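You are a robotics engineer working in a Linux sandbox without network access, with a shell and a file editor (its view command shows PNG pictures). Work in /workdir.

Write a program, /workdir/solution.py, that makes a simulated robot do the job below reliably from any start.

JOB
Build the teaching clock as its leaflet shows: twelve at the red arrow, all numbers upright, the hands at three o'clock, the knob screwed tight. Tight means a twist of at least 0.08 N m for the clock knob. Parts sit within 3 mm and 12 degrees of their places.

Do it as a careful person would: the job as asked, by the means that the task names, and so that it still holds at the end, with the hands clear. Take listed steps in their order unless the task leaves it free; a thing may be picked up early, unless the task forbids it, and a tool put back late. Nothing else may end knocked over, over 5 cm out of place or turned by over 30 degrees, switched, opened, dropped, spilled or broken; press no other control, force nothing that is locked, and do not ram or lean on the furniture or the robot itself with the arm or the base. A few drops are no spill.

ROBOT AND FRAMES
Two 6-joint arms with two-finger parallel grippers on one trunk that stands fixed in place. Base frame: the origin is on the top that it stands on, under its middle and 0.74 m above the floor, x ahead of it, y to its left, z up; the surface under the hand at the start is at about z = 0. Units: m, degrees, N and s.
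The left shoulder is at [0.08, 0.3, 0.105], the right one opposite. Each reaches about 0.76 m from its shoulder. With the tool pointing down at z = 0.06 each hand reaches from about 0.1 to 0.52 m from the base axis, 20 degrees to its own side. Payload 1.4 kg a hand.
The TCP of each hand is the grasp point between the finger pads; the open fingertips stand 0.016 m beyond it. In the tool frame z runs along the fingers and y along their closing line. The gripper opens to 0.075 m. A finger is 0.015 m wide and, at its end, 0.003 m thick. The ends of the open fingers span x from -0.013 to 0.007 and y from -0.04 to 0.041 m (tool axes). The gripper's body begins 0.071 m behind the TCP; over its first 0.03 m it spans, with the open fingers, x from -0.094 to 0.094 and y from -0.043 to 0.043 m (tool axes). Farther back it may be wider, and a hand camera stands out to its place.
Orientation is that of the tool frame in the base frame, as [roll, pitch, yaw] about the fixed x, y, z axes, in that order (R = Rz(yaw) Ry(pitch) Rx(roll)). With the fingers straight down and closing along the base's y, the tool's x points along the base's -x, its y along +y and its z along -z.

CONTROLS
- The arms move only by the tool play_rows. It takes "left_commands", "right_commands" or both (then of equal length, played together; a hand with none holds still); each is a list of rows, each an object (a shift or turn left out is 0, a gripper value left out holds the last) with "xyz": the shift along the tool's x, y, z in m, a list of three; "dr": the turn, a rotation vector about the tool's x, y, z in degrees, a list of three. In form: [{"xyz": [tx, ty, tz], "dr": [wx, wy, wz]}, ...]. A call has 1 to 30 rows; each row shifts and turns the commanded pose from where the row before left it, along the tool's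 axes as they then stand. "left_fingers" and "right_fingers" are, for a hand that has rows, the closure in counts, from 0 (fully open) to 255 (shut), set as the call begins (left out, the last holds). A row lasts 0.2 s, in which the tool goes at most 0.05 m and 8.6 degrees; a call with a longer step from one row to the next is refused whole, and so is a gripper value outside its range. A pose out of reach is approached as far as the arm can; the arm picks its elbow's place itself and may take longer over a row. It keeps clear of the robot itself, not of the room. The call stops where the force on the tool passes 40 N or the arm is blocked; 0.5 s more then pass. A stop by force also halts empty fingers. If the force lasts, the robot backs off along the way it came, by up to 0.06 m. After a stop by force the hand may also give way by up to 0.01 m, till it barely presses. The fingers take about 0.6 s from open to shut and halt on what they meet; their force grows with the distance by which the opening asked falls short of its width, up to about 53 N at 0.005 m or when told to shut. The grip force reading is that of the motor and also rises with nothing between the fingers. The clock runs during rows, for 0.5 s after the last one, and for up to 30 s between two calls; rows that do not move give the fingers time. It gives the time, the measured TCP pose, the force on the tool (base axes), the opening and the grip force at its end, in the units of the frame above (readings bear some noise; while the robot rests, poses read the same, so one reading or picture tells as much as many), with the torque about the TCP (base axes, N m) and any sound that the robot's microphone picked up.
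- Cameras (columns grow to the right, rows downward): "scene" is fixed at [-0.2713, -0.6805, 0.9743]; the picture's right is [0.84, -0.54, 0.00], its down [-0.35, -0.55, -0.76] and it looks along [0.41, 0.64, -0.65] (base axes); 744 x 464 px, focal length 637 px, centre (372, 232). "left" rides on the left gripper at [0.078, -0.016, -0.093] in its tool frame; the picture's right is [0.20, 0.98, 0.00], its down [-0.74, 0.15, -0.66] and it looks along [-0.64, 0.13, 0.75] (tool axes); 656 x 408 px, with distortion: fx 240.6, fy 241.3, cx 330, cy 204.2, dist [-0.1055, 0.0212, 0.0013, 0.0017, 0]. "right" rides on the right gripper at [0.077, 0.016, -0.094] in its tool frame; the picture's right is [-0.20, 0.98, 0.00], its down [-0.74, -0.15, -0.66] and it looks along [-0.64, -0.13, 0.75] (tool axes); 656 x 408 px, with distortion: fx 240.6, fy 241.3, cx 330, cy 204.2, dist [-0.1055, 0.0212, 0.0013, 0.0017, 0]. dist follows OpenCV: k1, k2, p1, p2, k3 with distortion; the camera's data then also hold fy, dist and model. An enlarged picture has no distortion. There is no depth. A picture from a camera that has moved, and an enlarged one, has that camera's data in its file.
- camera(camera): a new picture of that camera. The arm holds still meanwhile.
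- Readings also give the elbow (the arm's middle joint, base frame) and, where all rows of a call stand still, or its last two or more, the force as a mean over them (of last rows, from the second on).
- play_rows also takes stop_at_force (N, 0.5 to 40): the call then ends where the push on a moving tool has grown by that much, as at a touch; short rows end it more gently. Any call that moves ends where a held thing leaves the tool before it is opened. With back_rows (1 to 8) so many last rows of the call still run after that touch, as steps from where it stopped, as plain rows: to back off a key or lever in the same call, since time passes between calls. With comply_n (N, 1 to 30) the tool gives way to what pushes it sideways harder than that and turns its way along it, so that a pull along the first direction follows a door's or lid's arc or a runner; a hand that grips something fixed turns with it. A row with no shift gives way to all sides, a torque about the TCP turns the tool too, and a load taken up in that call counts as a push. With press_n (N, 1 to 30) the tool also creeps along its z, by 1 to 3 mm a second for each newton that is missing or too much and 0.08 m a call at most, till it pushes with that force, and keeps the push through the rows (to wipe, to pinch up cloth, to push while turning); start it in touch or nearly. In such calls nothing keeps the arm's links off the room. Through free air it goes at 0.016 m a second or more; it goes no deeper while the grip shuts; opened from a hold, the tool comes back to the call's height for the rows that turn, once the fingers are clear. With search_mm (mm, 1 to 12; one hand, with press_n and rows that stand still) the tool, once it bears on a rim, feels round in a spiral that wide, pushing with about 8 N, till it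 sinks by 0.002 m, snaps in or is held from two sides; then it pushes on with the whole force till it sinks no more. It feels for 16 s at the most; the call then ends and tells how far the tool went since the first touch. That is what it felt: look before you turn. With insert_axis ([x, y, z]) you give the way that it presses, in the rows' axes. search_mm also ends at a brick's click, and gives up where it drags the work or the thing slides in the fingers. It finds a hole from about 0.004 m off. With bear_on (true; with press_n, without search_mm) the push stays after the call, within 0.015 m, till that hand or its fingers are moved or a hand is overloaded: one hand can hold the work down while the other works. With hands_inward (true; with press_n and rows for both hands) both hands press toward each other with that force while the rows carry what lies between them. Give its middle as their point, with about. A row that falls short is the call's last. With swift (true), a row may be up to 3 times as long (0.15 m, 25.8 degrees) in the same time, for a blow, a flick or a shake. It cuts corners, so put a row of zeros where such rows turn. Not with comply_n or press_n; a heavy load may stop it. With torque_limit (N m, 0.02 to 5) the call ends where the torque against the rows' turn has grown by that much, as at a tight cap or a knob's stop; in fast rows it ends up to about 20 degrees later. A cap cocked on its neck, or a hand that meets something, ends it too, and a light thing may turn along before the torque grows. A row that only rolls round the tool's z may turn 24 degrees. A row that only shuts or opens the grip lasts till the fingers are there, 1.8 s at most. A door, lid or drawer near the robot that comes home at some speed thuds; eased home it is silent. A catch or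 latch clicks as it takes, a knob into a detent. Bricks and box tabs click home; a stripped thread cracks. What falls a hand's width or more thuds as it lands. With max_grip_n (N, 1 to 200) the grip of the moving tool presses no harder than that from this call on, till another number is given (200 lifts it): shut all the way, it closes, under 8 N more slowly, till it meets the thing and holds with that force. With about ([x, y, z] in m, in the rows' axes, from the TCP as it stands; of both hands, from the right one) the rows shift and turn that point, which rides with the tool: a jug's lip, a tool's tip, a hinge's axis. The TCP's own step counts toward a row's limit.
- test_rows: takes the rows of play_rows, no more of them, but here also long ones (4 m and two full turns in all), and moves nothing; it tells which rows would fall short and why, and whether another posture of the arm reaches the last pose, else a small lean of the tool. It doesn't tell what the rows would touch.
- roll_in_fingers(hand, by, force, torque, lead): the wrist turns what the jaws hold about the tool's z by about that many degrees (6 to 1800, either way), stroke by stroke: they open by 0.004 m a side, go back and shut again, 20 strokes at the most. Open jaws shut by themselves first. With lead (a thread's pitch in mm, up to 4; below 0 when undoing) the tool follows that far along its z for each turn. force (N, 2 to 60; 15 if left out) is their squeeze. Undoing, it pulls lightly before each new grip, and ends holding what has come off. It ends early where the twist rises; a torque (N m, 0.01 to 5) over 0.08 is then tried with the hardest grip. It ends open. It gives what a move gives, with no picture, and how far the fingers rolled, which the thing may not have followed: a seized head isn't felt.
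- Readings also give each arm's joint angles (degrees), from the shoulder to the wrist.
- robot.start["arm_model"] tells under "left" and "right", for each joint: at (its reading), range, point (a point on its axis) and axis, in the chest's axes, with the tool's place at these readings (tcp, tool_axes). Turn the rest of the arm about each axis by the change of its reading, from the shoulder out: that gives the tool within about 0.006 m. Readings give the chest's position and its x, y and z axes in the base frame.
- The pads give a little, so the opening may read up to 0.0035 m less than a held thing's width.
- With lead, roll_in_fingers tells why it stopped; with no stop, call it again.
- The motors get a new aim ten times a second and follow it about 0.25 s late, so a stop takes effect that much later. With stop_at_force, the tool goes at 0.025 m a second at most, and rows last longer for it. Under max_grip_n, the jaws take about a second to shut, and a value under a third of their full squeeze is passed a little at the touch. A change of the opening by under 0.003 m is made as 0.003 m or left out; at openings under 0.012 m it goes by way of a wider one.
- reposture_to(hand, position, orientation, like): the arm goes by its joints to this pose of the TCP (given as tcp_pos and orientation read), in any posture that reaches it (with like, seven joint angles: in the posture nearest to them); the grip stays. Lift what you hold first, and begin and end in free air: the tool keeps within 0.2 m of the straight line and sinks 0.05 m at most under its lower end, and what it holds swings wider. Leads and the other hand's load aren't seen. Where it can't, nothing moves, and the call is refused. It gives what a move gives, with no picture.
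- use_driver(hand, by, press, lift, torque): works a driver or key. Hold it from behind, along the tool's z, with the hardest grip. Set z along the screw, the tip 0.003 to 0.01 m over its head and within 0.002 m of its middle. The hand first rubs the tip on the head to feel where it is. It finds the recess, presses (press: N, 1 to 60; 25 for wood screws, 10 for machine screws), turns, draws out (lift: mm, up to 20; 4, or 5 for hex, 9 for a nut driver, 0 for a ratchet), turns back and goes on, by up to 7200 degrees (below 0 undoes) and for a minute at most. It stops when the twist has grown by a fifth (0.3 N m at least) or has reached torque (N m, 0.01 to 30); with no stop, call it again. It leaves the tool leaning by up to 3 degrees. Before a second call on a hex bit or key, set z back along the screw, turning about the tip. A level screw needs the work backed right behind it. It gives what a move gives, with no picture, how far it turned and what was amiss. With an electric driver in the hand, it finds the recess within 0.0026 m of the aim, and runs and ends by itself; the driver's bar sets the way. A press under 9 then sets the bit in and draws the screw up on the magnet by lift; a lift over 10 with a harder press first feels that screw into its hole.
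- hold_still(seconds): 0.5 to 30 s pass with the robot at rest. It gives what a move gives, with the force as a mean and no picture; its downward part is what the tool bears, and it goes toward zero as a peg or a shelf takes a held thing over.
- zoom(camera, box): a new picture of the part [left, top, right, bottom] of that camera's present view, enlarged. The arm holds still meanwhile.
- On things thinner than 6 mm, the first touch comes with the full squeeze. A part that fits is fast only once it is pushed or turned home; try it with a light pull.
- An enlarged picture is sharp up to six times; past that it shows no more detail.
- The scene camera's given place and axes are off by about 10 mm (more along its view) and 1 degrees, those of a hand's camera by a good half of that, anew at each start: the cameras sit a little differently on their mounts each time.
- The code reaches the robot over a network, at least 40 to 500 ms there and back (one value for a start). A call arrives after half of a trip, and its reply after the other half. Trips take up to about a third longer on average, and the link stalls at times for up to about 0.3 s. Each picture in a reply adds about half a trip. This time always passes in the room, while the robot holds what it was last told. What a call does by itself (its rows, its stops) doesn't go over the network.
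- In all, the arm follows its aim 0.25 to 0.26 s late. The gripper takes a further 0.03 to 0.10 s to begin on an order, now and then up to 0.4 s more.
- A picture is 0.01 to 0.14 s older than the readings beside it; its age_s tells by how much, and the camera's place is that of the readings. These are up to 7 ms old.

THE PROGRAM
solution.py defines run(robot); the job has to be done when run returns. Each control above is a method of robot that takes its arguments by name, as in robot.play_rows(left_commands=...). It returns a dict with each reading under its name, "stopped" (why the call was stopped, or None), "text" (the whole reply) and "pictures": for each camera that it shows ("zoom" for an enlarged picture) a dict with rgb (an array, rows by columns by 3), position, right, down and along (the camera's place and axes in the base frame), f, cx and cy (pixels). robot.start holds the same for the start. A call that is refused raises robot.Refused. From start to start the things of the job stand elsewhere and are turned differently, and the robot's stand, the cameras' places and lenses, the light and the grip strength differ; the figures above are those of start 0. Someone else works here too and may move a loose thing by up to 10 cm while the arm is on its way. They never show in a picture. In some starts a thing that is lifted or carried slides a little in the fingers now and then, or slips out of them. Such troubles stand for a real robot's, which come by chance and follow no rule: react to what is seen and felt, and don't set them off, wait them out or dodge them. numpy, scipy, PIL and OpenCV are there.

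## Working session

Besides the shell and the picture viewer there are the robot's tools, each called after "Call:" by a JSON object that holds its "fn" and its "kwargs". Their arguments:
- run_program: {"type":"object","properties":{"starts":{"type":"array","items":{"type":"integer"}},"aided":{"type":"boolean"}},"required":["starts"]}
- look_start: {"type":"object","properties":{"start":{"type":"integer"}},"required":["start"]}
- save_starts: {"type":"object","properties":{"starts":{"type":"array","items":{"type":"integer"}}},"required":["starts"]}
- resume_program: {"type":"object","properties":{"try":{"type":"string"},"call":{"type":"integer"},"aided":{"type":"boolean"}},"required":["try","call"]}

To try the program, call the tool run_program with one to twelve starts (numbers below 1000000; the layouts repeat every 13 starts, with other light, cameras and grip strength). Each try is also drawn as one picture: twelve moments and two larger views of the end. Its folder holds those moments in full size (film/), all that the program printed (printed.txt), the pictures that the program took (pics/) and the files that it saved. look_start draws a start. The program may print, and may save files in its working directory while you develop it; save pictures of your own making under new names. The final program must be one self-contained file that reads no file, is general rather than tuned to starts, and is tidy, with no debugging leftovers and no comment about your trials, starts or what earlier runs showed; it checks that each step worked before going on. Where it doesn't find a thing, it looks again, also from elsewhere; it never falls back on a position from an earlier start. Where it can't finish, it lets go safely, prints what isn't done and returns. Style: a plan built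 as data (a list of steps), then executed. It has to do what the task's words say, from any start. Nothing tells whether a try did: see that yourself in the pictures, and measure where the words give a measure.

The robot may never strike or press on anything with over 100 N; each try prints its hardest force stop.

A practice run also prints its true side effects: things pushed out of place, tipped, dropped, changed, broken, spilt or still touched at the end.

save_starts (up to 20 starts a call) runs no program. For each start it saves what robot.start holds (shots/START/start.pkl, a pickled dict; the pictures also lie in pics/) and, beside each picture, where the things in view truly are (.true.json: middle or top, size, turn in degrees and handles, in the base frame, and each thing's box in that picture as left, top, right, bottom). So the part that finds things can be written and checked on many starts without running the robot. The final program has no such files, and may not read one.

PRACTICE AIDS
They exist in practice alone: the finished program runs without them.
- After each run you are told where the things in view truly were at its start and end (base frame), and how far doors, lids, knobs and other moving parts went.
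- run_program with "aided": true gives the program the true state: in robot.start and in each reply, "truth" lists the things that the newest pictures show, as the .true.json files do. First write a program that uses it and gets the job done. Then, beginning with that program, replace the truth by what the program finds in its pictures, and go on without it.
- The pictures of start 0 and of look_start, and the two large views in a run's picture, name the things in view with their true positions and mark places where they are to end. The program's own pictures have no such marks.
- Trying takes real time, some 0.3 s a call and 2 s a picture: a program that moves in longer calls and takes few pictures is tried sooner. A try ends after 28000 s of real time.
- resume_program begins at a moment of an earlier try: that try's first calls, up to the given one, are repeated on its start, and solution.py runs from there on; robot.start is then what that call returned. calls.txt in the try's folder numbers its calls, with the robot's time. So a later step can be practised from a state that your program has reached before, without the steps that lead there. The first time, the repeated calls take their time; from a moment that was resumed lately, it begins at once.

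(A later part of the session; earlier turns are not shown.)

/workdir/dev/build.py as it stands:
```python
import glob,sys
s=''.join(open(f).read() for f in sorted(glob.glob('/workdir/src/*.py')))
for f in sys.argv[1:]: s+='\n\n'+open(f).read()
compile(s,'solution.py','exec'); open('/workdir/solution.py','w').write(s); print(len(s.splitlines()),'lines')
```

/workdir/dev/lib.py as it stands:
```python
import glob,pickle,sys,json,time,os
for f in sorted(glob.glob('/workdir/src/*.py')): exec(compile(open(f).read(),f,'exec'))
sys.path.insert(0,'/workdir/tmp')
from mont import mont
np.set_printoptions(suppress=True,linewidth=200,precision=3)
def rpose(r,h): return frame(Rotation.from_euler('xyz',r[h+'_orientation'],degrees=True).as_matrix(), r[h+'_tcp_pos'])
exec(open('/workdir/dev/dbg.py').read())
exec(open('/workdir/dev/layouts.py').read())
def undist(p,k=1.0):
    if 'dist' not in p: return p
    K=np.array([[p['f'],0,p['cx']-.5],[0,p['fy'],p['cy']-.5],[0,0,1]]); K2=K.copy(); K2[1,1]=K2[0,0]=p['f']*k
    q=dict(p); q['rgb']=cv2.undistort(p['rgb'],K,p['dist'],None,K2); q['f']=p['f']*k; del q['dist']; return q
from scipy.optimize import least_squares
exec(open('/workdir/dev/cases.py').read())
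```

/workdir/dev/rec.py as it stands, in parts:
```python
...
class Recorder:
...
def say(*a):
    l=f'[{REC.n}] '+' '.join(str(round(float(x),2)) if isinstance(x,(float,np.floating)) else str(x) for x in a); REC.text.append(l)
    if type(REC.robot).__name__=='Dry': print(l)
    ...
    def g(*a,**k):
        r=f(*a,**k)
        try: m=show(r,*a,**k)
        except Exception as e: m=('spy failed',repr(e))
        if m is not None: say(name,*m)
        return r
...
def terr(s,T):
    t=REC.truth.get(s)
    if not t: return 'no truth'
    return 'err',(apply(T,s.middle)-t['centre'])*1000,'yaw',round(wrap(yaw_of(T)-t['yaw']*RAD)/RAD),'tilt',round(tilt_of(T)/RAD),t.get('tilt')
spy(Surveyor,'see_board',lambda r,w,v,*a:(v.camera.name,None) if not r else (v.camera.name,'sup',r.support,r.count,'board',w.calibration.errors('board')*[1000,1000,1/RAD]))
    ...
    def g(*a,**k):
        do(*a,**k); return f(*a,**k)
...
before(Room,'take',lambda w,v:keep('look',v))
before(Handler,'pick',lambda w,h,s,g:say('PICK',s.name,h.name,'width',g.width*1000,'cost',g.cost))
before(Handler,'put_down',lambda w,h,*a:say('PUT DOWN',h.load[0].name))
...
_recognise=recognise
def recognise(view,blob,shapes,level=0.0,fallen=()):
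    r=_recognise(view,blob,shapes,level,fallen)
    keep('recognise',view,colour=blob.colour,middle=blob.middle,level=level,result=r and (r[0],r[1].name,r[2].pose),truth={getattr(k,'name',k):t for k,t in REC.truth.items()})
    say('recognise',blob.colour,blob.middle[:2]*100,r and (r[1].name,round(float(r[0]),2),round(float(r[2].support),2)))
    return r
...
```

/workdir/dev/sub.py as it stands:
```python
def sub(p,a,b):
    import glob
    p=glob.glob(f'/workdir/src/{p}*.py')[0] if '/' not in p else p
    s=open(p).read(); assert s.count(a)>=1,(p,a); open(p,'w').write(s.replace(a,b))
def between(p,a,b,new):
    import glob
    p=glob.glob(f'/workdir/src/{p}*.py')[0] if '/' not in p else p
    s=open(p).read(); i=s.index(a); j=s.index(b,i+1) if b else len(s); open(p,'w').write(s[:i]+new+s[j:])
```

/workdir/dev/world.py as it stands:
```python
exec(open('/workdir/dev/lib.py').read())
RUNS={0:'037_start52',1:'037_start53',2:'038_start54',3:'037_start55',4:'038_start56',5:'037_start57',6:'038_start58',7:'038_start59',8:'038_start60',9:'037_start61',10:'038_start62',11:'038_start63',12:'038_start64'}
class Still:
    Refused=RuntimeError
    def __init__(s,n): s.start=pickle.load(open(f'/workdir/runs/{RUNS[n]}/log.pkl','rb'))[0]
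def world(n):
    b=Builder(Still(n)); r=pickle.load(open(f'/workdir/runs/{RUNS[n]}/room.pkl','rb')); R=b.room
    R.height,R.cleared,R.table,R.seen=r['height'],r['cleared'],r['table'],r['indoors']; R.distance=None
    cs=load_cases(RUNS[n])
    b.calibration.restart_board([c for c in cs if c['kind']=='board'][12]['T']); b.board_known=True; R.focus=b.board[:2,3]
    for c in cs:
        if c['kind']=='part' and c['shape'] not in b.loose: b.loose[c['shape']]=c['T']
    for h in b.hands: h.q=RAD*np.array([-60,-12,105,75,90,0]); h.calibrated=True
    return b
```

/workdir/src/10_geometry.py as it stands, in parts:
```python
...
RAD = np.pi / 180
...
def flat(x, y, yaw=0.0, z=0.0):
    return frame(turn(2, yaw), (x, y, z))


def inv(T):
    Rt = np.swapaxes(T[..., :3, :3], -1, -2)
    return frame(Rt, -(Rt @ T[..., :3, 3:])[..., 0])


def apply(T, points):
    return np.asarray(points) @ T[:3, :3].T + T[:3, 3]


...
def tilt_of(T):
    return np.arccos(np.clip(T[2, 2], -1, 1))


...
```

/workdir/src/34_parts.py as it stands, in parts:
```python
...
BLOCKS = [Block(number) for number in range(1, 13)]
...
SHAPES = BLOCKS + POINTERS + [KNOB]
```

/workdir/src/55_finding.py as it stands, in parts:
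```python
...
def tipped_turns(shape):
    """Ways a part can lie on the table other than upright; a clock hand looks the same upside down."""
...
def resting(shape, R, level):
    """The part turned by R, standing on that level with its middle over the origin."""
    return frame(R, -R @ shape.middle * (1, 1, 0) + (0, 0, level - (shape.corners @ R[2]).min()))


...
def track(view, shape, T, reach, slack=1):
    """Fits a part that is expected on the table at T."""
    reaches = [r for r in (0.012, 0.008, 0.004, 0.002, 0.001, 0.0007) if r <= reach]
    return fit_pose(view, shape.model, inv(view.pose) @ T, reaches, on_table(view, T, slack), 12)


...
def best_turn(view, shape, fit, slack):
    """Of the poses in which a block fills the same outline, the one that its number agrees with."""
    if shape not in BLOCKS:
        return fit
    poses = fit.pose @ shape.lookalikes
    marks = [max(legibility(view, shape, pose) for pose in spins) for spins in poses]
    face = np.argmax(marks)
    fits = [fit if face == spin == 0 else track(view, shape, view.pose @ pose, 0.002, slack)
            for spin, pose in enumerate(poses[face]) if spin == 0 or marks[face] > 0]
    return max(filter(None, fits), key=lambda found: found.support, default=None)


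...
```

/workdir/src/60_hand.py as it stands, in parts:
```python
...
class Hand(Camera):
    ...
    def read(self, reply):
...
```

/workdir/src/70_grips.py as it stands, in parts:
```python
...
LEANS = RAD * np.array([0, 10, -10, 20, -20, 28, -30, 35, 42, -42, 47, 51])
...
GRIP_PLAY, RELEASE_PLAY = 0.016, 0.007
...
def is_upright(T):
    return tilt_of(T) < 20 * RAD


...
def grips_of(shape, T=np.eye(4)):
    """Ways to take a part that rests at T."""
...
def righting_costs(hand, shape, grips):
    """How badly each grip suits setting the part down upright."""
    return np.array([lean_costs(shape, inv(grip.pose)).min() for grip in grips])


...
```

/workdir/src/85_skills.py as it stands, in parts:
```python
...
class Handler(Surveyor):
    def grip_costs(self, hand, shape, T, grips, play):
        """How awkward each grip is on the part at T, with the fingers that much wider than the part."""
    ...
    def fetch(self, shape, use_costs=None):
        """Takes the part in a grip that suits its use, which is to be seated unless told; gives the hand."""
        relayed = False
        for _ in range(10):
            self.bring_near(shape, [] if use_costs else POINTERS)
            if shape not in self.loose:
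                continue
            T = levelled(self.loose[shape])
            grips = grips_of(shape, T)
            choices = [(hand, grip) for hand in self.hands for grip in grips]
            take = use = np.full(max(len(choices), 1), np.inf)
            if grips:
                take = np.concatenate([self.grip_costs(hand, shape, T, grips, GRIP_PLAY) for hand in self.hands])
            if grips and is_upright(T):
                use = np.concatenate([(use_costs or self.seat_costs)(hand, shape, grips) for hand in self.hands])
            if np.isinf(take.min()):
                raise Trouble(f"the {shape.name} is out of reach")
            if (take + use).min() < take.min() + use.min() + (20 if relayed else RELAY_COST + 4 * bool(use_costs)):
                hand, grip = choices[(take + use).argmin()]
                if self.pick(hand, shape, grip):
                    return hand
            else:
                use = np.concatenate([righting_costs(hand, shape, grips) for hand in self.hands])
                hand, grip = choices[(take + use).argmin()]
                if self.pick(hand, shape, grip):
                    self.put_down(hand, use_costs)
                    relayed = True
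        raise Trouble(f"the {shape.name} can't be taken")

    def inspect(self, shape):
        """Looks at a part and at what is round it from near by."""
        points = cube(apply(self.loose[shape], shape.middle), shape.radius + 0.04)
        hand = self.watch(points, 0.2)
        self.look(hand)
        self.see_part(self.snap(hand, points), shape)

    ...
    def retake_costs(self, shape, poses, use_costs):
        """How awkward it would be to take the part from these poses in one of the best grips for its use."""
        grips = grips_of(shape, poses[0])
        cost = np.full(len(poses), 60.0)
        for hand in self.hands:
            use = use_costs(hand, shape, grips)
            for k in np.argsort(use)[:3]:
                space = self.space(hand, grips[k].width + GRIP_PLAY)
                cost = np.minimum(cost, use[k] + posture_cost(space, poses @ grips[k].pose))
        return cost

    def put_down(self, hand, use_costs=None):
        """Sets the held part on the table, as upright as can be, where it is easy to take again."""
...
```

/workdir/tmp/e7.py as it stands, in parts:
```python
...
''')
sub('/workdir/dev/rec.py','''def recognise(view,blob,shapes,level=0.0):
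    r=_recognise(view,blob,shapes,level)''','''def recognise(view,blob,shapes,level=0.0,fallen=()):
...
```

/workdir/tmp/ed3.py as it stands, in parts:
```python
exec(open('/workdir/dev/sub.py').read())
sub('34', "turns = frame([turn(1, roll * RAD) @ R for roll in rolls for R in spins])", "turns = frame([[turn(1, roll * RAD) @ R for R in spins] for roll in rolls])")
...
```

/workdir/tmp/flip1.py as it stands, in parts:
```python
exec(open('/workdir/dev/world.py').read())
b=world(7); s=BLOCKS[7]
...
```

```bash
cd /workdir && cat > tmp/ed4.py <<'EOF'
exec(open('/workdir/dev/sub.py').read())
between('55', '''    face = np.argmax(marks)
''', '''    return max(filter(None, fits), key=lambda found: found.support''', '''    if marks[0] == max(marks) == 0:
        return fit
    fits = [fit if face == spin == 0 else track(view, shape, view.pose @ poses[face, spin], 0.002, slack)
            for face, spin in np.ndindex(poses.shape[:2]) if marks[face] == max(marks) and (marks[face] > 0 or not spin)]
''')
sub('85', '''            for k in np.argsort(use)[:3]:
''', '''            for k in np.argsort(use)[:3 if is_upright(poses[0]) else np.sum(use < use.min() + 6)]:
''')
sub('85', '''                    self.put_down(hand, use_costs)
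                    relayed = True
''', '''                    self.put_down(hand, use_costs)
                    relayed = True
                    if not is_upright(T):
                        self.inspect(shape)
''')
sub('/workdir/dev/rec.py', '''def recognise(view,blob,shapes,level=0.0,fallen=()):
    r=_recognise(view,blob,shapes,level,fallen)''', '''def recognise(view,blob,shapes,level,*a):
    r=_recognise(view,blob,shapes,level,*a)''')
sub('/workdir/dev/rec.py', "if not t: return 'no truth'", "if not t: return 'at',apply(T,s.middle)*1000,'tilt',round(tilt_of(T)/RAD)")
sub('/workdir/dev/rec.py', "'tilt',round(tilt_of(T)/RAD),t.get('tilt')", "'tilt',round(tilt_of(T)/RAD),t.get('tilt'),'z',t['centre'][2]")
sub('/workdir/dev/rec.py', "say('PICK',s.name,h.name,'width',g.width*1000,'cost',g.cost)", "say('PICK',s.name,h.name,'width',g.width*1000,'cost',g.cost,'tilt',round(tilt_of(w.loose[s])/RAD),'lean',round(180-tilt_of(w.loose[s]@g.pose)/RAD))")
EOF
python tmp/ed4.py && cat > dev/dropall.py <<'EOF'
DROPS=[s.name for s in SHAPES]; DROP_ROWS=(4,20)
EOF
cat > tmp/flip2.py <<'EOF'
exec(open('/workdir/dev/world.py').read())
b=world(7)
for k in BLOCKS[:7]: b.loose.pop(k,None); b.seated.append(k)
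class Stop(Exception): pass
b.see_load=b.snap=lambda *a,**k:None
b.go=lambda *a,**k:None
def lg(h): h.load=None
b.let_go=lg
for h in b.hands: h.glide=lambda *a,**k:None
rng=np.random.default_rng(1)
for s in BLOCKS[7:]+[BLOCKS[6]]:
  if s in b.seated: b.seated.remove(s)
  keep=b.loose.get(s)
  for R in tipped_turns(s)[:3]:
    b.loose[s]=flat(0.33,-0.07,rng.uniform(0,6.3))@resting(s,R,0); out=[]; t=time.time()
    for it in range(5):
        T=b.loose[s]; out.append(round(tilt_of(T)/RAD))
        if is_upright(T): break
        grips=grips_of(s,T); ch=[(h,g) for h in b.hands for g in grips]
        take=np.concatenate([b.grip_costs(h,s,T,grips,GRIP_PLAY) for h in b.hands])
        use=np.concatenate([righting_costs(h,s,grips) for h in b.hands]); k=(take+use).argmin(); h,g=ch[k]
        out.append(f'{h.name[0]} lean {LEANS[k%12]/RAD:.0f} take {take[k]:.1f} use {use[k]:.1f}')
        h.load=(s,inv(g.pose)); h.opening=g.width; b.loose.pop(s); b.put_down(h)
    print(s.name,out,round(time.time()-t,1),'s')
  b.loose.pop(s)
EOF
python tmp/flip2.py
```

```text
block 8 [180, 'r lean -20 take 0.9 use 24.5', 90, 'r lean -30 take 2.9 use 1.9', 0] 1.1 s
block 8 [90, 'r lean -20 take 1.9 use 21.3', 90, 'r lean -30 take 3.0 use 1.9', 0] 1.3 s
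block 8 [90, 'l lean 28 take 5.1 use 4.8', 0] 0.3 s
block 9 [180, 'r lean -30 take 1.9 use 20.7', 90, 'r lean -30 take 1.9 use 1.9', 0] 1.1 s
block 9 [90, 'r lean -20 take 1.1 use 4.4', 0] 0.3 s
block 9 [90, 'r lean -30 take 1.9 use 1.9', 0] 0.5 s
block 10 [180, 'l lean 42 take 3.6 use 29.9', 90, 'l lean 42 take 5.6 use 1.3', 0] 1.2 s
block 10 [90, 'l lean 42 take 5.6 use 1.3', 0] 0.6 s
block 10 [90, 'l lean 42 take 5.6 use 1.3', 0] 0.5 s
block 11 [180, 'r lean -30 take 2.7 use 20.7', 90, 'r lean -30 take 2.7 use 1.9', 0] 1.0 s
block 11 [90, 'r lean -30 take 2.7 use 1.9', 0] 0.4 s
block 11 [90, 'l lean -30 take 2.8 use 1.9', 0] 0.7 s
block 12 [180, 'l lean -30 take 1.9 use 20.7', 90, 'r lean -30 take 1.9 use 1.9', 0] 1.0 s
block 12 [90, 'r lean -30 take 1.9 use 1.9', 0] 0.4 s
block 12 [90, 'l lean 35 take 3.1 use 2.8', 0] 0.6 s
block 7 [180, 'l lean -30 take 1.9 use 20.9', 90, 'r lean -30 take 2.1 use 1.9', 0] 1.7 s
block 7 [90, 'l lean 28 take 5.2 use 4.8', 0] 0.4 s
block 7 [90, 'r lean -30 take 2.1 use 1.9', 0] 0.4 s
```

```bash
cd /workdir && python dev/build.py dev/rec.py dev/dropall.py dev/drop.py
```

```text
3122 lines
```

Call:
{"fn": "run_program", "kwargs": {"starts": [66,67], "aided": true}}

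```text
start 66: the program ran to its end; ended at 2505 s after 1813 calls; force stops 0; side effects: none; picture: runs/041_start66/film.png
truly, at the start (base frame, m): clock board middle [0.373, 0.177, 0.025], turned -92.0 degrees; number one block middle [0.072, -0.101, 0.013], turned -115.0 degrees; number two block middle [0.103, 0.185, 0.013], turned 179.0 degrees; number three block middle [0.43, -0.168, 0.013], turned -129.0 degrees; number four block middle [0.193, 0.573, 0.013], turned 125.0 degrees; number five block middle [0.167, -0.028, 0.013], turned -91.0 degrees; number six block middle [0.351, -0.006, 0.013], turned -11.0 degrees; number seven block middle [0.362, 0.621, 0.013], turned -97.0 degrees; number eight block middle [0.127, 0.063, 0.013], turned 167.0 degrees; number nine block middle [0.378, 0.384, 0.013], turned -2.0 degrees; number ten block middle [0.433, -0.018, 0.013], turned 142.0 degrees; number eleven block middle [0.203, 0.425, 0.013], turned -78.0 degrees; number twelve block middle [0.173, 0.489, 0.013], turned 24.0 degrees; hour hand middle [0.135, 0.418, 0.005], turned -153.0 degrees; minute hand middle [0.27, -0.136, 0.005], turned -64.0 degrees; clock knob middle [0.325, 0.497, 0.008], turned 32.0 degrees
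truly, at the end (base frame, m): clock board middle [0.358, 0.204, 0.025], turned -89.0 degrees; number one block middle [0.44, 0.158, 0.022], turned -90.0 degrees; number two block middle [0.407, 0.123, 0.022], turned -88.0 degrees; number three block middle [0.359, 0.109, 0.022], turned -88.0 degrees; number four block middle [0.313, 0.121, 0.022], turned -89.0 degrees; number five block middle [0.277, 0.154, 0.022], turned -89.0 degrees; number six block middle [0.263, 0.202, 0.022], turned -89.0 degrees; number seven block middle [0.274, 0.249, 0.022], turned -88.0 degrees; number eight block middle [0.308, 0.285, 0.022], turned -89.0 degrees; number nine block middle [0.355, 0.299, 0.022], turned -89.0 degrees; number ten block middle [0.404, 0.288, 0.022], turned -89.0 degrees; number eleven block middle [0.439, 0.254, 0.022], turned -89.0 degrees; number twelve block middle [0.453, 0.206, 0.022], turned -89.0 degrees; hour hand middle [0.358, 0.188, 0.024], turned -179.0 degrees; minute hand middle [0.384, 0.208, 0.032], turned -82.0 degrees; clock knob middle [0.352, 0.462, 0.014], turned -54.0 degrees
Not done: put the knob in its place (the knob is not found)
Not done: screw the knob tight (could not put the knob in its place)
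Not done: set the hands to three o'clock (could not screw the knob tight)
1813 calls 798 pics 279 cpu; ['94:the left arm does not get there: dropped', '182:the right arm does not get there: dropped', '264:the right arm does not get there: dropped', '336:the left arm does not get there: dropped', '369:the left arm does not get there: dropped', '402:the left arm does not get there: dropped', '423:the block 6 is out of reach', '426:the block 6 is out of reach', '429:the block 6 is out of reach', '432:the block 6 is out of reach', '435:the block 6 is out of reach', '438:the block 6 is out of reach', '441:the block 6 is out of reach', '444:the block 6 is out of reach', '447:the block 6 is out of reach', '450:the block 6 is out of reach', '453:the block 6 is out of reach', '465:the left arm does not get there: dropped', '498:the left arm does not get there: dropped', '533:the left arm does not get there: dropped', "599:the block 9 can't be seated as it is held", "749:the block 9 can't be taken", "892:the block 9 can't be taken", "1035:the block 9 can't be taken", '1050:the left arm does not get there: dropped', '1107:the left arm does not get there: dropped', '1166:the left arm does not get there: dropped', '1258:the block 6 is not seen in the fingers', '1315:the left arm does not get there: dropped', '1354:the left arm does not get there: dropped', '1411:the left arm does not get there: dropped', '1478:the knob is not found', '1667:the knob is not found', '1728:the knob is not found', '1812:the knob is not found']

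start 67: the program ran to its end; ended at 1558 s after 950 calls; force stops 0; side effects: none; picture: runs/041_start67/film.png
truly, at the start (base frame, m): clock board middle [0.375, 0.122, 0.025], turned -43.0 degrees; number one block middle [0.129, 0.023, 0.013], turned -34.0 degrees; number two block middle [0.682, 0.292, 0.013], turned -35.0 degrees; number three block middle [0.139, -0.175, 0.013], turned -47.0 degrees; number four block middle [0.345, 0.35, 0.013], turned -9.0 degrees; number five block middle [0.183, -0.004, 0.013], turned 45.0 degrees; number six block middle [0.146, -0.051, 0.013], turned 158.0 degrees; number seven block middle [0.578, 0.229, 0.013], turned 27.0 degrees; number eight block middle [0.265, -0.05, 0.013], turned 81.0 degrees; number nine block middle [0.469, 0.355, 0.013], turned 163.0 degrees; number ten block middle [0.27, 0.31, 0.013], turned -11.0 degrees; number eleven block middle [0.437, 0.297, 0.013], turned -64.0 degrees; number twelve block middle [0.504, 0.464, 0.013], turned -112.0 degrees; hour hand middle [0.405, 0.487, 0.005], turned 150.0 degrees; minute hand middle [0.079, -0.08, 0.005], turned -131.0 degrees; clock knob middle [0.436, 0.419, 0.008], turned 113.0 degrees
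truly, at the end (base frame, m): clock board middle [0.375, 0.122, 0.025], turned -42.0 degrees; number one block middle [0.466, 0.151, 0.022], turned -42.0 degrees; number two block middle [0.467, 0.101, 0.022], turned -40.0 degrees; number three block middle [0.445, 0.057, 0.022], turned -42.0 degrees; number four block middle [0.403, 0.031, 0.022], turned -43.0 degrees; number five block middle [0.355, 0.029, 0.022], turned -42.0 degrees; number six block middle [0.31, 0.052, 0.022], turned -43.0 degrees; number seven block middle [0.284, 0.093, 0.022], turned -42.0 degrees; number eight block middle [0.282, 0.142, 0.022], turned -43.0 degrees; number nine block middle [0.304, 0.187, 0.022], turned -43.0 degrees; number ten block middle [0.346, 0.213, 0.022], turned -42.0 degrees; number eleven block middle [0.395, 0.215, 0.022], turned -43.0 degrees; number twelve block middle [0.439, 0.192, 0.022], turned -42.0 degrees; hour hand middle [0.387, 0.111, 0.024], turned -132.0 degrees; minute hand middle [0.392, 0.142, 0.033], turned -42.0 degrees; clock knob middle [0.375, 0.122, 0.048], turned -53.0 degrees
950 calls 341 pics 113 cpu; ['79:the left arm does not get there: dropped', '180:the left arm does not get there: dropped', '228:the right arm does not get there: dropped', '277:the left arm does not get there: dropped', '328:the right arm does not get there: dropped', '403:the right arm does not get there: dropped', '464:the left arm does not get there: dropped', '549:the left arm does not get there: dropped', '583:the left arm does not get there: dropped', '658:the left arm was stopped: dropped', '763:the left arm does not get there: dropped', '823:the right arm does not get there: dropped', '858:the left arm does not get there: dropped']
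```

```bash
cd /workdir; ls; ls src dev runs | head -120; wc -l src/*.py
```

```text
dev
pics
runs
shots
solution.py
src
src_038plus
src_old
start0
tmp
dev:
build.py
cases.py
dbg.py
drag2.py
dragtest.py
drop.py
dropall.py
dry.py
exp1.py
exp2.py
exp3.py
exp4.py
frict.py
glyphs.py
guard.py
handlook.py
kin0.py
layouts.py
lib.py
probe1.py
rec.py
replay.py
resume.py
run7.py
stop1.py
sub.py
world.py

runs:
002_start1
003_start0
004_start0
006_start0
007_start0
008_start3
009_start11
009_start3
010_start11
010_start3
011_start11
011_start3
012_start11
013_start11
014_start11
015_start3
016_start3
017_start0
018_start22
018_start4
018_start5
018_start7
019_start0
019_start1
020_start22
020_start4
021_start1
022_start4
023_start4
024_start1
025_start0
025_start22
025_start3
025_start4
026_start10
026_start11
026_start12
026_start2
026_start5
026_start6
026_start7
026_start8
027_start11
028_start11
029_start11
030_start0
031_start3
032_start3
033_start0
033_start22
033_start3
033_start4
034_start22
034_start4
035_start28
035_start30
035_start31
035_start32
036_start39
036_start47
037_start52
037_start53
037_start55
037_start57
037_start59
037_start61
038_start54
038_start56
038_start58
038_start59
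038_start60
038_start62
038_start63
038_start64
039_start65
039_start66
039_start67
039_start71
039_start72
040_start72
041_start66
041_start67

src:
10_geometry.py
15_body.py
20_kit.py
21_numerals.py
30_vision.py
32_fingers.py
   162 src/10_geometry.py
    67 src/15_body.py
    63 src/20_kit.py
    62 src/21_numerals.py
   281 src/30_vision.py
    82 src/32_fingers.py
   166 src/34_parts.py
   105 src/40_calibration.py
   160 src/50_room.py
   332 src/55_finding.py
   257 src/60_hand.py
   100 src/65_planner.py
   129 src/70_grips.py
   208 src/80_job.py
   252 src/82_survey.py
   492 src/85_skills.py
    66 src/90_plan.py
  2984 total
```

```bash
cd /workdir; cat src/80_job.py src/82_survey.py
```

```text
# ---------------------------------------------------------------------------
# The work place: what is known of it, and moving about in it
# ---------------------------------------------------------------------------

def cube(centre, half):
    return centre + prism(box(half, half), -half / 2, half / 2)


class Workshop:
    def __init__(self, robot):
        self.robot = robot
        self.random = np.random.default_rng(0)
        self.calibration = Calibration()
        self.hands = [Hand(robot, side, self.calibration) for side in SIDES]
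        self.scene = SceneCamera(robot, self.calibration)
        arms = [part for hand in self.hands for part in hand.body(hand.q)[:2]]
        self.room = Room(np.vstack([*arms, MAST_BALLS, lift(self.scene.eye[:3, 3], 0.05)]))
        self.board_known = False
        self.loose = {}  # the poses of the parts that lie about
        self.lost = {}  # the last known poses of parts that got lost
        self.strangers = []  # colours and places of small things that were not recognised
        self.seated = []
        self.shunned = []  # postures in which something went wrong

    @property
    def board(self):
        return self.calibration.board

    @property
    def clock(self):
        return max(hand.reply["clock"] for hand in self.hands)

    def other(self, hand):
        return self.hands[hand is self.hands[0]]

    def places(self):
        return {**self.loose, **{shape: self.board @ shape.seat for shape in self.seated}}

    def loads(self):
        return [hand.load[0] for hand in self.hands if hand.load]

    def level_at(self, point):
        return BOARD_TOP if norm(point[:2] - self.board[:2, 3]) < BOARD_RADIUS else 0.0

    def lose(self, shape, T):
        self.lost[shape] = T
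        self.loose.pop(shape, None)
        if shape in self.seated:
            self.seated.remove(shape)

    def solids(self, without=()):
        found = board_solids(self.board) if self.board_known else []
        found += [standing_solid(apply(T, piece)) for shape, T in self.places().items() if shape not in without
                  for piece in shape.pieces]
        missing = {shape.colour for shape in SHAPES if shape not in [*self.places(), *self.loads()]}
        return found + [standing_solid(point + prism(ellipse(0.018, 0.018, 8), -0.012, 0.013))
                        for colour, point in self.strangers
                        if colour != "grey" and (colour in missing or not self.level_at(point))]

    def space(self, hand, opening=None, without=(), load=None):
        spheres = placed(load[1], load_balls(load[0])) if load else np.zeros((0, 4))
        return Space(hand, self.other(hand), self.room, self.solids(without), opening, spheres)

    def travel(self, hand, q, opening=None, onward=None):
        """Takes the arm to the posture q; the way on from there to the posture onward has to be open too."""
        space = self.space(hand, max(hand.opening, opening or 0), load=hand.load)
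        corners = space.path(hand.q, q, self.random)
        ends = np.array([q] if onward is None else [q, onward])
        if corners is not None and space.gaps(ends)[:, 1].min() < 0.03 and not hand.accepts([*corners, *ends[1:]]):
            corners = None
        stopped = "no free way" if corners is None else hand.follow(corners, opening=opening)
        if not stopped and not hand.is_near(q):
            stopped = hand.follow([hand.q, q])
        if not stopped and not hand.is_near(q):
            stopped = "something holds it back"
        if stopped:
            self.shunned.append((hand.name, ends[-1]))
            raise Trouble(f"the {hand.name} arm does not get there: {stopped}")

    def park(self, hand, avoid=None):
        """Folds the arm up, turned away from the other one if there is room, and clear of the balls avoid."""
        def clearance(q):
            return 1.0 if avoid is None else gaps(np.concatenate(hand.body(q)[:2], -2)[..., 2:, :], avoid).min(-1)

        if hand.parked and clearance(hand.q) > 0.06:
            return
        q = RAD * np.array([(turret, *folded, 90, 0) for turret in (-60, -45, -30, -15, 0, 15)
                            for folded in ((-12, 105, 75), (-22, 90, 80), (-22, 70, 80), (10, 60, 80))])
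        gap = self.space(hand, load=hand.load).gaps(q)[:, :2].min(1)
        gap = np.minimum(gap, np.minimum(clearance(q) - 0.025, 0.045))
        best = q[np.argmax(gap - 0.0006 * np.arange(len(q)) - 0.01 * shun_cost(hand, q, self.shunned))]
        if abs(hand.q - best).max() > 5 * RAD:
            self.travel(hand, best)
        hand.parked = True

    def go(self, hand, q, opening=None, onward=None):
        """Travels, with the other arm out of the way."""
        ends = [q] if onward is None else [q, onward]
        self.park(self.other(hand), np.vstack([part for end in ends for part in hand.body(end)[:2]]))
        self.travel(hand, q, opening, onward)

    def cover(self, view):
        """Marks everything in the view that the robot covers as hidden."""
        view.hide_balls(MAST_BALLS)
        for hand in self.hands:
            arm, grip, tool = hand.body(hand.q)
            view.hide_balls(np.vstack([arm, foot_balls(hand.name)]))
            if hand is view.camera:
                for piece in finger_pieces(hand.opening):
                    view.hide(apply(tool, piece))
                view.hide_balls(grip[len(CAMERA_BALLS):HAND_BULK - 4])
            else:
                view.hide_balls(grip)
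        view.hidden = cv2.dilate(view.hidden, np.ones((5, 5), np.uint8))
        return view

    def snap(self, camera, points=None):
        return self.cover(camera.snap(points))

    def look(self, camera):
        """A whole picture, which also adds to the map of the room."""
        view = self.snap(camera)
        self.room.take(view)
        return view

    def without(self, view, shapes):
        """The view with these parts, where they are thought to be, marked as hidden too."""
        masked = copy.copy(view)
        masked.hidden, masked.slope_maps = view.hidden.copy(), {}
        places = self.places()
        places.update({hand.load[0]: hand.pose @ hand.load[1] for hand in self.hands if hand.load})
        for shape in shapes:
            for piece in shape.pieces if shape in places else []:
                masked.hide(apply(places[shape], piece + 0.001 * unit(piece - piece.mean(0))))
        return masked

    def random_postures(self, hand, turret, count):
        """Postures in which the hand is off the table and points downward, with the poses of its camera."""
        low, high = (turret - 0.9, -0.6, 0.6, 0.0, 0.8, -1.9), (turret + 0.9, 1.3, 2.5, 1.47, 2.35, 1.9)
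        q = self.random.uniform(low, high, (count, 6))
        tool = hand.real(q)
        keep = usable(q) & (tool[:, 2, 2] < -0.5) & (tool[:, 2, 3] > 0.1)
        return q[keep], tool[keep] @ inv(hand.grip)

    def best_free(self, hand, q, cost):
        """Those of the cheaper postures that are free, the best first, with their costs."""
        cost = cost + shun_cost(hand, q, self.shunned)
        order = np.argsort(cost)[:600]
        order = order[self.space(hand, FULL_OPENING, load=hand.load).is_free(q[order], 1.2)] if len(order) else order
        return q[order], cost[order]

    def viewpoints(self, hand, points, distance):
        """Free postures from which the hand's camera sees the points from about that far."""
        middle = points.mean(0)
        q, eye = self.random_postures(hand, hand.turret_toward(middle), 16000)
        local = np.einsum("nij,pj->npi", inv(eye), lift(points, 1.0))[..., :3]
        ray = middle - eye[:, :3, 3]
        centre = local.mean(1)
        cost = 3 * abs(np.log(norm(ray) / distance)) + 6 * (1 + unit(ray)[:, 2]) \
            + 4 * np.maximum(centre[:, 1] / norm(centre) + 0.2, 0) + 3 * (1 - hand.in_sight(local, 0.03).mean(1))
        shown = hand.in_sight(centre, 0.1)
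        return self.best_free(hand, q[shown], cost[shown])

    def watch(self, points, distance):
        """Brings the better placed hand to where it sees the points, and gives that hand."""
        options = [(cost[0] + hand.parked, hand, q[0]) for hand in self.hands
                   for q, cost in [self.viewpoints(hand, points, distance)] if len(q) and hand.calibrated]
        if not options:
            raise Trouble("no hand can look there")
        _, hand, q = min(options, key=lambda option: option[0])
        self.go(hand, q, None if hand.load else FULL_OPENING)
        return hand

    def scout(self, wanted):
        """Brings a hand to where it overlooks most of the wanted ground, and gives that hand."""
        cells = self.random.choice(wanted.size, 150, p=wanted.ravel() / wanted.sum())
        points = lift(MAP.reshape(-1, 2)[cells], 0.0)
        options = []
        for hand in self.hands:
            q, eye = self.random_postures(hand, hand.turret_toward(points[0]), 4000)
            ray = points - eye[:, None, :3, 3]
            local = ray @ eye[:, :3, :3]
            shown = hand.in_sight(local, 0.08) & (local[..., 1] < -0.12 * local[..., 2]) & (norm(ray) < 0.6)
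            q, cost = self.best_free(hand, q, -(shown * np.clip(-unit(ray)[..., 2] - 0.35, 0, 0.4)).mean(1))
            options += [(cost[0] * (0.8 if hand.parked else 1), hand, q[0])] if len(q) else []
        if not options:
            raise Trouble("no hand can look round")
        _, hand, q = min(options, key=lambda option: option[0])
        self.go(hand, q, None if hand.load else FULL_OPENING)
        return hand

    def lookouts(self, wanted, count):
        """Pictures of the wanted ground: by a hand that is out already, from afar, then by scouting."""
        cameras = [hand for hand in self.hands if not hand.parked] + [self.scene]
        for number in range(count):
            if number < len(cameras):
                camera = cameras[number]
                for hand in self.hands if camera is self.scene else []:
                    self.park(hand)
            else:
                camera = self.scout(wanted * np.where(self.room.table, 1, np.where(self.room.seen, 0.02, 0.4)))
            view = self.look(camera)
            yield view
            local = apply(inv(view.pose), lift(MAP, 0.0))
            shown = view.visible(view.pixels(local)) & (local[..., 2] > 0.03) & (norm(local) < view.f / 300)
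            wanted = wanted * np.where(shown, 0.25 if camera is self.scene else 0.08, 1)


# ---------------------------------------------------------------------------
# Finding out where things are
# ---------------------------------------------------------------------------

def around(point, spread):
    """Weights on the map that fall off with the distance from the point."""
    return np.exp(-(norm(MAP - point[:2]) / spread) ** 4) + 1e-6


def is_home(shape, offset):
    """Whether a part at that offset from its seat is in its pocket, or on the post."""
    if offset is None:
        return False
    miss = step_of(offset)
    if shape in BLOCKS:
        return norm(miss[:2]) < 0.0025 and miss[2] < 0.0025 and norm(miss[3:]) < 8 * RAD
    return norm(miss[:2]) < 0.004 and miss[2] < (0.007 if shape is KNOB else 0.003)


class Surveyor(Workshop):
    def wake(self):
        """Takes a first look from where the cameras are, then lifts the arms and folds them up."""
        if not self.room.views:
            views = {camera: [self.snap(camera)] for camera in [self.scene, *self.hands]}
            for hand in self.hands:
                stopped = hand.follow([hand.q, hand.q - (0, 30 * RAD, 0, 0, 0, 0)], 0.8)
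                if stopped:
                    raise Trouble(f"the {hand.name} arm was stopped: {stopped}")
            table = self.room.table.copy()
            for camera, taken in views.items():
                taken.append(self.snap(camera))
                camera.balance = white_balance(taken, table)
                for view in taken:
                    view.rgb *= camera.balance
                    self.room.take(view)
                if camera is self.scene:
                    table = ndimage.binary_erosion(self.room.table, iterations=2)
        for hand in self.hands:
            self.park(hand)

    def fit_board(self, view, guess, reach):
        reaches = [r for r in (0.025, 0.015, 0.01, 0.006, 0.004, 0.002, 0.001, 0.0007) if r <= reach]
        empty = [number for number, shape in enumerate(BLOCKS, 1) if shape not in self.seated]
        T = inv(view.pose) @ guess
        prior = near_pose(T, 0.01 + reach, 2 * RAD + 2 * reach)
        fit = fit_pose(self.without(view, SHAPES), board_model(empty), T, reaches, prior)
        return fit if fit and fit.support > 0.55 and fit.count > 40 else None

    def see_board(self, view, guesses=()):
        """Locates the board in the view and learns from it; gives its fit, or None."""
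        fit = self.fit_board(view, self.board, 0.004) if self.board_known else None
        if not fit:
            guesses = [*guesses, *spot_board(view)] + [self.board] * self.board_known
            fits = [self.fit_board(view, guess, 0.025) for guess in guesses]
            fits = [self.fit_board(view, view.pose @ rough.pose @ flat(0, 0, hours * np.pi / 6), 0.002)
                    for rough in fits if rough for hours in range(12)]
            fit = max(filter(None, fits), key=lambda found: found.support, default=None)
        if fit:
            camera = view.camera
            if not self.board_known:
                self.calibration.restart_board(view.pose @ fit.pose)
            if not self.calibration.take(lambda state: camera.anchor_pose(view, state), fit, camera.grip):
                return None
            self.board_known = True
            camera.place(view)
            self.room.focus = self.board[:2, 3]
            self.room.clear(self.board[:3, 3], BOARD_RADIUS + 0.01)
        return fit

    def find_board(self):
        wanted = around(self.board[:3, 3], 0.2) if self.board_known else around(np.array([0.35, 0.1]), 0.45)
        for view in self.lookouts(wanted, 8):
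            for guess in spot_board(view):
                if view.camera in self.hands and not self.learn_fingers(view.camera):
                    continue
                if self.see_board(self.snap(view.camera, cube(guess[:3, 3], 0.14)), [guess]):
                    return
        raise Trouble("the board is not found")

    def learn_fingers(self, hand):
        """Finds out, once, where the fingers are in front of the hand's camera."""
        if not hand.fingers_known:
            view = hand.snap(apply(hand.pose, prism(box(0.03, 0.065), -0.03, 0.03)))
            fit = find_fingers(view, inv(hand.mount), hand.opening)
            if fit and fit.support > 0.68:
                hand.grip, hand.fingers_known = fit.pose, True
        return hand.fingers_known

    def calibrate(self, hand):
        """Looks at the board from several sides, to learn where the hand truly is."""
        visited, good = [], 0
        for distance in (0.3, 0.25, 0.2, 0.17, 0.2, 0.25, 0.3, 0.2):
            q, cost = self.viewpoints(hand, apply(self.board, lift(ellipse(0.09, 0.09, 8), BOARD_TOP)), distance)
            for earlier in visited:
                cost = cost + 2.5 * np.exp(-(norm((q - earlier) * (1, 1, 1, 1.5, 1.5, 0.6)) / 0.7) ** 2)
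            if len(q):
                self.go(hand, q[cost.argmin()], FULL_OPENING)
                visited.append(hand.q)
                if self.learn_fingers(hand) and self.see_board(self.snap(hand, cube(self.board[:3, 3], 0.13))):
                    good += 1
                if good >= 2 and not hand.calibrated:
                    hand.calibrated = True
                    self.scene.calibrated = self.calibration.knows_scene()
                    self.room.redraw()
                if good in (1, 2, 3):
                    self.look(hand)
            if good == 5:
                break
        if not hand.calibrated:
            self.find_board()
            raise Trouble(f"the {hand.name} camera does not see the board")
        self.room.redraw()

    def note(self, shape, T):
        """Notes a part's pose, and forgets what else was thought to be there."""
        point = apply(T, shape.middle)
        for other, pose in list(self.loose.items()):
            if other is not shape and norm(apply(pose, other.middle) - point) < 0.017:
                self.lose(other, pose)
        self.strangers = [(colour, place) for colour, place in self.strangers if norm(place - point) > 0.025]
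        self.loose[shape] = T
        self.lost.pop(shape, None)
        self.room.clear(point, shape.radius + 0.025)

    def unexplained(self, view, bare, colours):
        """Patches of paint on the table or the board that belong to no part whose place is known."""
        masked = self.without(view, self.seated + self.loads())
        masked.hide(apply(self.board, lift(grown(ARROW, 0.002), DIAL_TOP)))
        for blob in find_blobs(masked, colours):
            known = [view.project(apply(T, shape.middle))
                     for shape, T in self.loose.items() if shape.colour == blob.colour]
            if any(norm(uv - blob.uv.mean(0)) < 0.018 * blob.scale for uv in known):
                continue
            ring = blob.uv.mean(0) + heading(np.arange(24) * 15 * RAD) * (0.5 * blob.length + 0.012) * blob.scale
            ring = ring[view.visible(ring)]
            if self.level_at(blob.middle) or (len(ring) > 5 and view.read(ring, bare).mean() > 0.3):
                yield blob

    def name_patch(self, view, patch, shapes):
        """Recognises a patch on the table or the board; a lost part there may lie on either, or lean."""
        places = [patch.middle]
        if any(shape in self.lost for shape in shapes):
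            places.append(view.ground(patch.uv.mean(0), patch.middle[2] + BOARD_TOP))
        near_board = norm(np.array(places)[:, :2] - self.board[:2, 3]).min() < BOARD_RADIUS + 0.04
        found = [recognise(view, patch, shapes, level, self.lost, near_board) for level in set(map(self.level_at, places))]
        return max(filter(None, found), key=lambda named: named[0], default=None)

    def identify(self, view, colours, enlarge=True):
        """Recognises the parts in the view that are not accounted for."""
        bare = np.float32(bare_table(view))
        self.strangers = [(colour, place) for colour, place in self.strangers
                          if view.read(view.project(place + 0.006 * np.eye(3)), bare).min() < 1
                          or not view.visible(view.project(place)) or view.scale(place) < 0]
        for blob in list(self.unexplained(view, bare, colours)):
            free = [shape for shape in SHAPES
                    if shape.colour == blob.colour and shape not in self.seated + self.loads()]
            if not free or norm(blob.middle - self.board[:3, 3]) > 0.65:
                continue
            close, patch = view, blob
            if enlarge and blob.shown > 0.6:
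                close = self.snap(view.camera, cube(blob.middle, 0.02 + 0.6 * blob.length))
                patches = find_blobs(self.without(close, self.seated), [blob.colour])
                patch = min(patches, key=lambda other: norm(other.middle - blob.middle), default=None)
            if not patch:
                continue
            best = self.name_patch(close, patch, free) if patch.shown > 0.6 else None
            plain_sight = patch.shown > 0.95 or not enlarge
            if best and (best[0] > SURE or best[1] in self.lost or (best[1] not in self.loose and plain_sight)):
                self.note(best[1], close.pose @ best[2].pose)
            elif all(norm(place - blob.middle) > 0.025 for _, place in self.strangers):
                self.strangers.append((blob.colour, blob.middle))

    def search(self, shapes, count):
        """Looks round, and more closely at strangers, until these parts are found or the lookouts are spent."""
        def missing():
            return [shape for shape in shapes if shape not in self.loose and shape not in self.seated]

        wanted = 0.1 * around(self.board[:3, 3], 0.48)
        for shape in missing():
            wanted = wanted + (around(self.lost[shape][:3, 3], 0.13) if shape in self.lost else 0)
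        lookouts, visited = self.lookouts(wanted, count), []
        for number in range(2 * count):
            if not missing():
                return
            leads = [place for colour, place in self.strangers if any(shape.colour == colour for shape in missing())
                     and all(norm(place - earlier) > 0.03 for earlier in visited)
                     and (number >= 3 or wanted[cell_of(place)] > 0.2)]
            if leads:
                visited.append(max(leads, key=lambda place: wanted[cell_of(place)]))
                view = self.look(self.watch(cube(visited[-1], 0.03), 0.22))
            else:
                view = next(lookouts, None)
            if view:
                self.identify(view, sorted({shape.colour for shape in SHAPES if shape not in self.loose}))

    def see_part(self, view, shape):
        """Locates a loose part in the view, near where it was; tells whether that worked."""
        before = self.loose[shape]
        others = self.without(view, self.loads() + [s for s in SHAPES if s is not shape and s.colour == shape.colour])
        for slack in (1, 10) if tilt_of(before) > 5 * RAD else (1,):
            fit = track(others, shape, before, 0.008, slack)
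            fit = fit and best_turn(others, shape, fit, slack)
            if fit and fit.support > (0.6 if shape is KNOB else 0.8):
                self.note(shape, view.pose @ fit.pose)
                return True
        self.lose(shape, before)
        self.identify(view, [shape.colour], enlarge=False)
        return shape in self.loose

    def see_load(self, view, hand, sunk=0.0, fresh=False):
        """Locates the part between the fingers, whose lowest sunk metres may be hidden."""
        shape, held = hand.load
        others = self.without(view, [s for s in self.seated if s.colour == shape.colour and s in BLOCKS])
        fit = track_held(others if shape in POINTERS else view, shape, hand.grip, held, sunk, fresh)
        if fit:
            hand.load = shape, inv(hand.grip) @ fit.pose
        return fit

    def see_seated(self, view, shape, board):
        """The pose of a part in the frame of its seat, or None if it is not seen near there."""
        seat = board.pose @ shape.seat
        above = SHAPES[SHAPES.index(shape) + 1:] if shape in POINTERS else []
        confusing = [s for s in self.seated if s is not shape and (s.colour == shape.colour or s in above)]
        others = self.without(view, confusing)
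        fit = track_in_pocket(others, shape, seat) if shape in BLOCKS else track_on_post(others, shape, seat)
        return inv(seat) @ fit.pose if fit else None

    def sight_board(self, hand, points):
        """A picture of the points by that hand, with the board's fit in it."""
        view = self.snap(hand, points)
        board = self.see_board(view)
        if not board:
            self.find_board()
            raise Trouble("the board was not seen where it had been")
        return view, board

    def sight_seated(self, shapes, hand=None):
        """How these parts sit, by that hand from where it is and, while there is doubt, from elsewhere."""
        found, votes = dict.fromkeys(shapes), dict.fromkeys(shapes, 0)
        for distance in (None, 0.17, 0.22, 0.14, 0.19):
            left = [shape for shape in shapes if votes[shape] in (0, -1)]
            if left and (distance or hand):
                points = np.vstack([cube((self.board @ shape.seat)[:3, 3], shape.radius + 0.035) for shape in left])
                view, board = self.sight_board(self.watch(points, distance) if distance else hand, points)
                for shape in left:
                    offset = self.see_seated(view, shape, board)
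                    if offset is not None:
                        found[shape] = offset
                        votes[shape] += 1 if is_home(shape, offset) else -1
        return found
```

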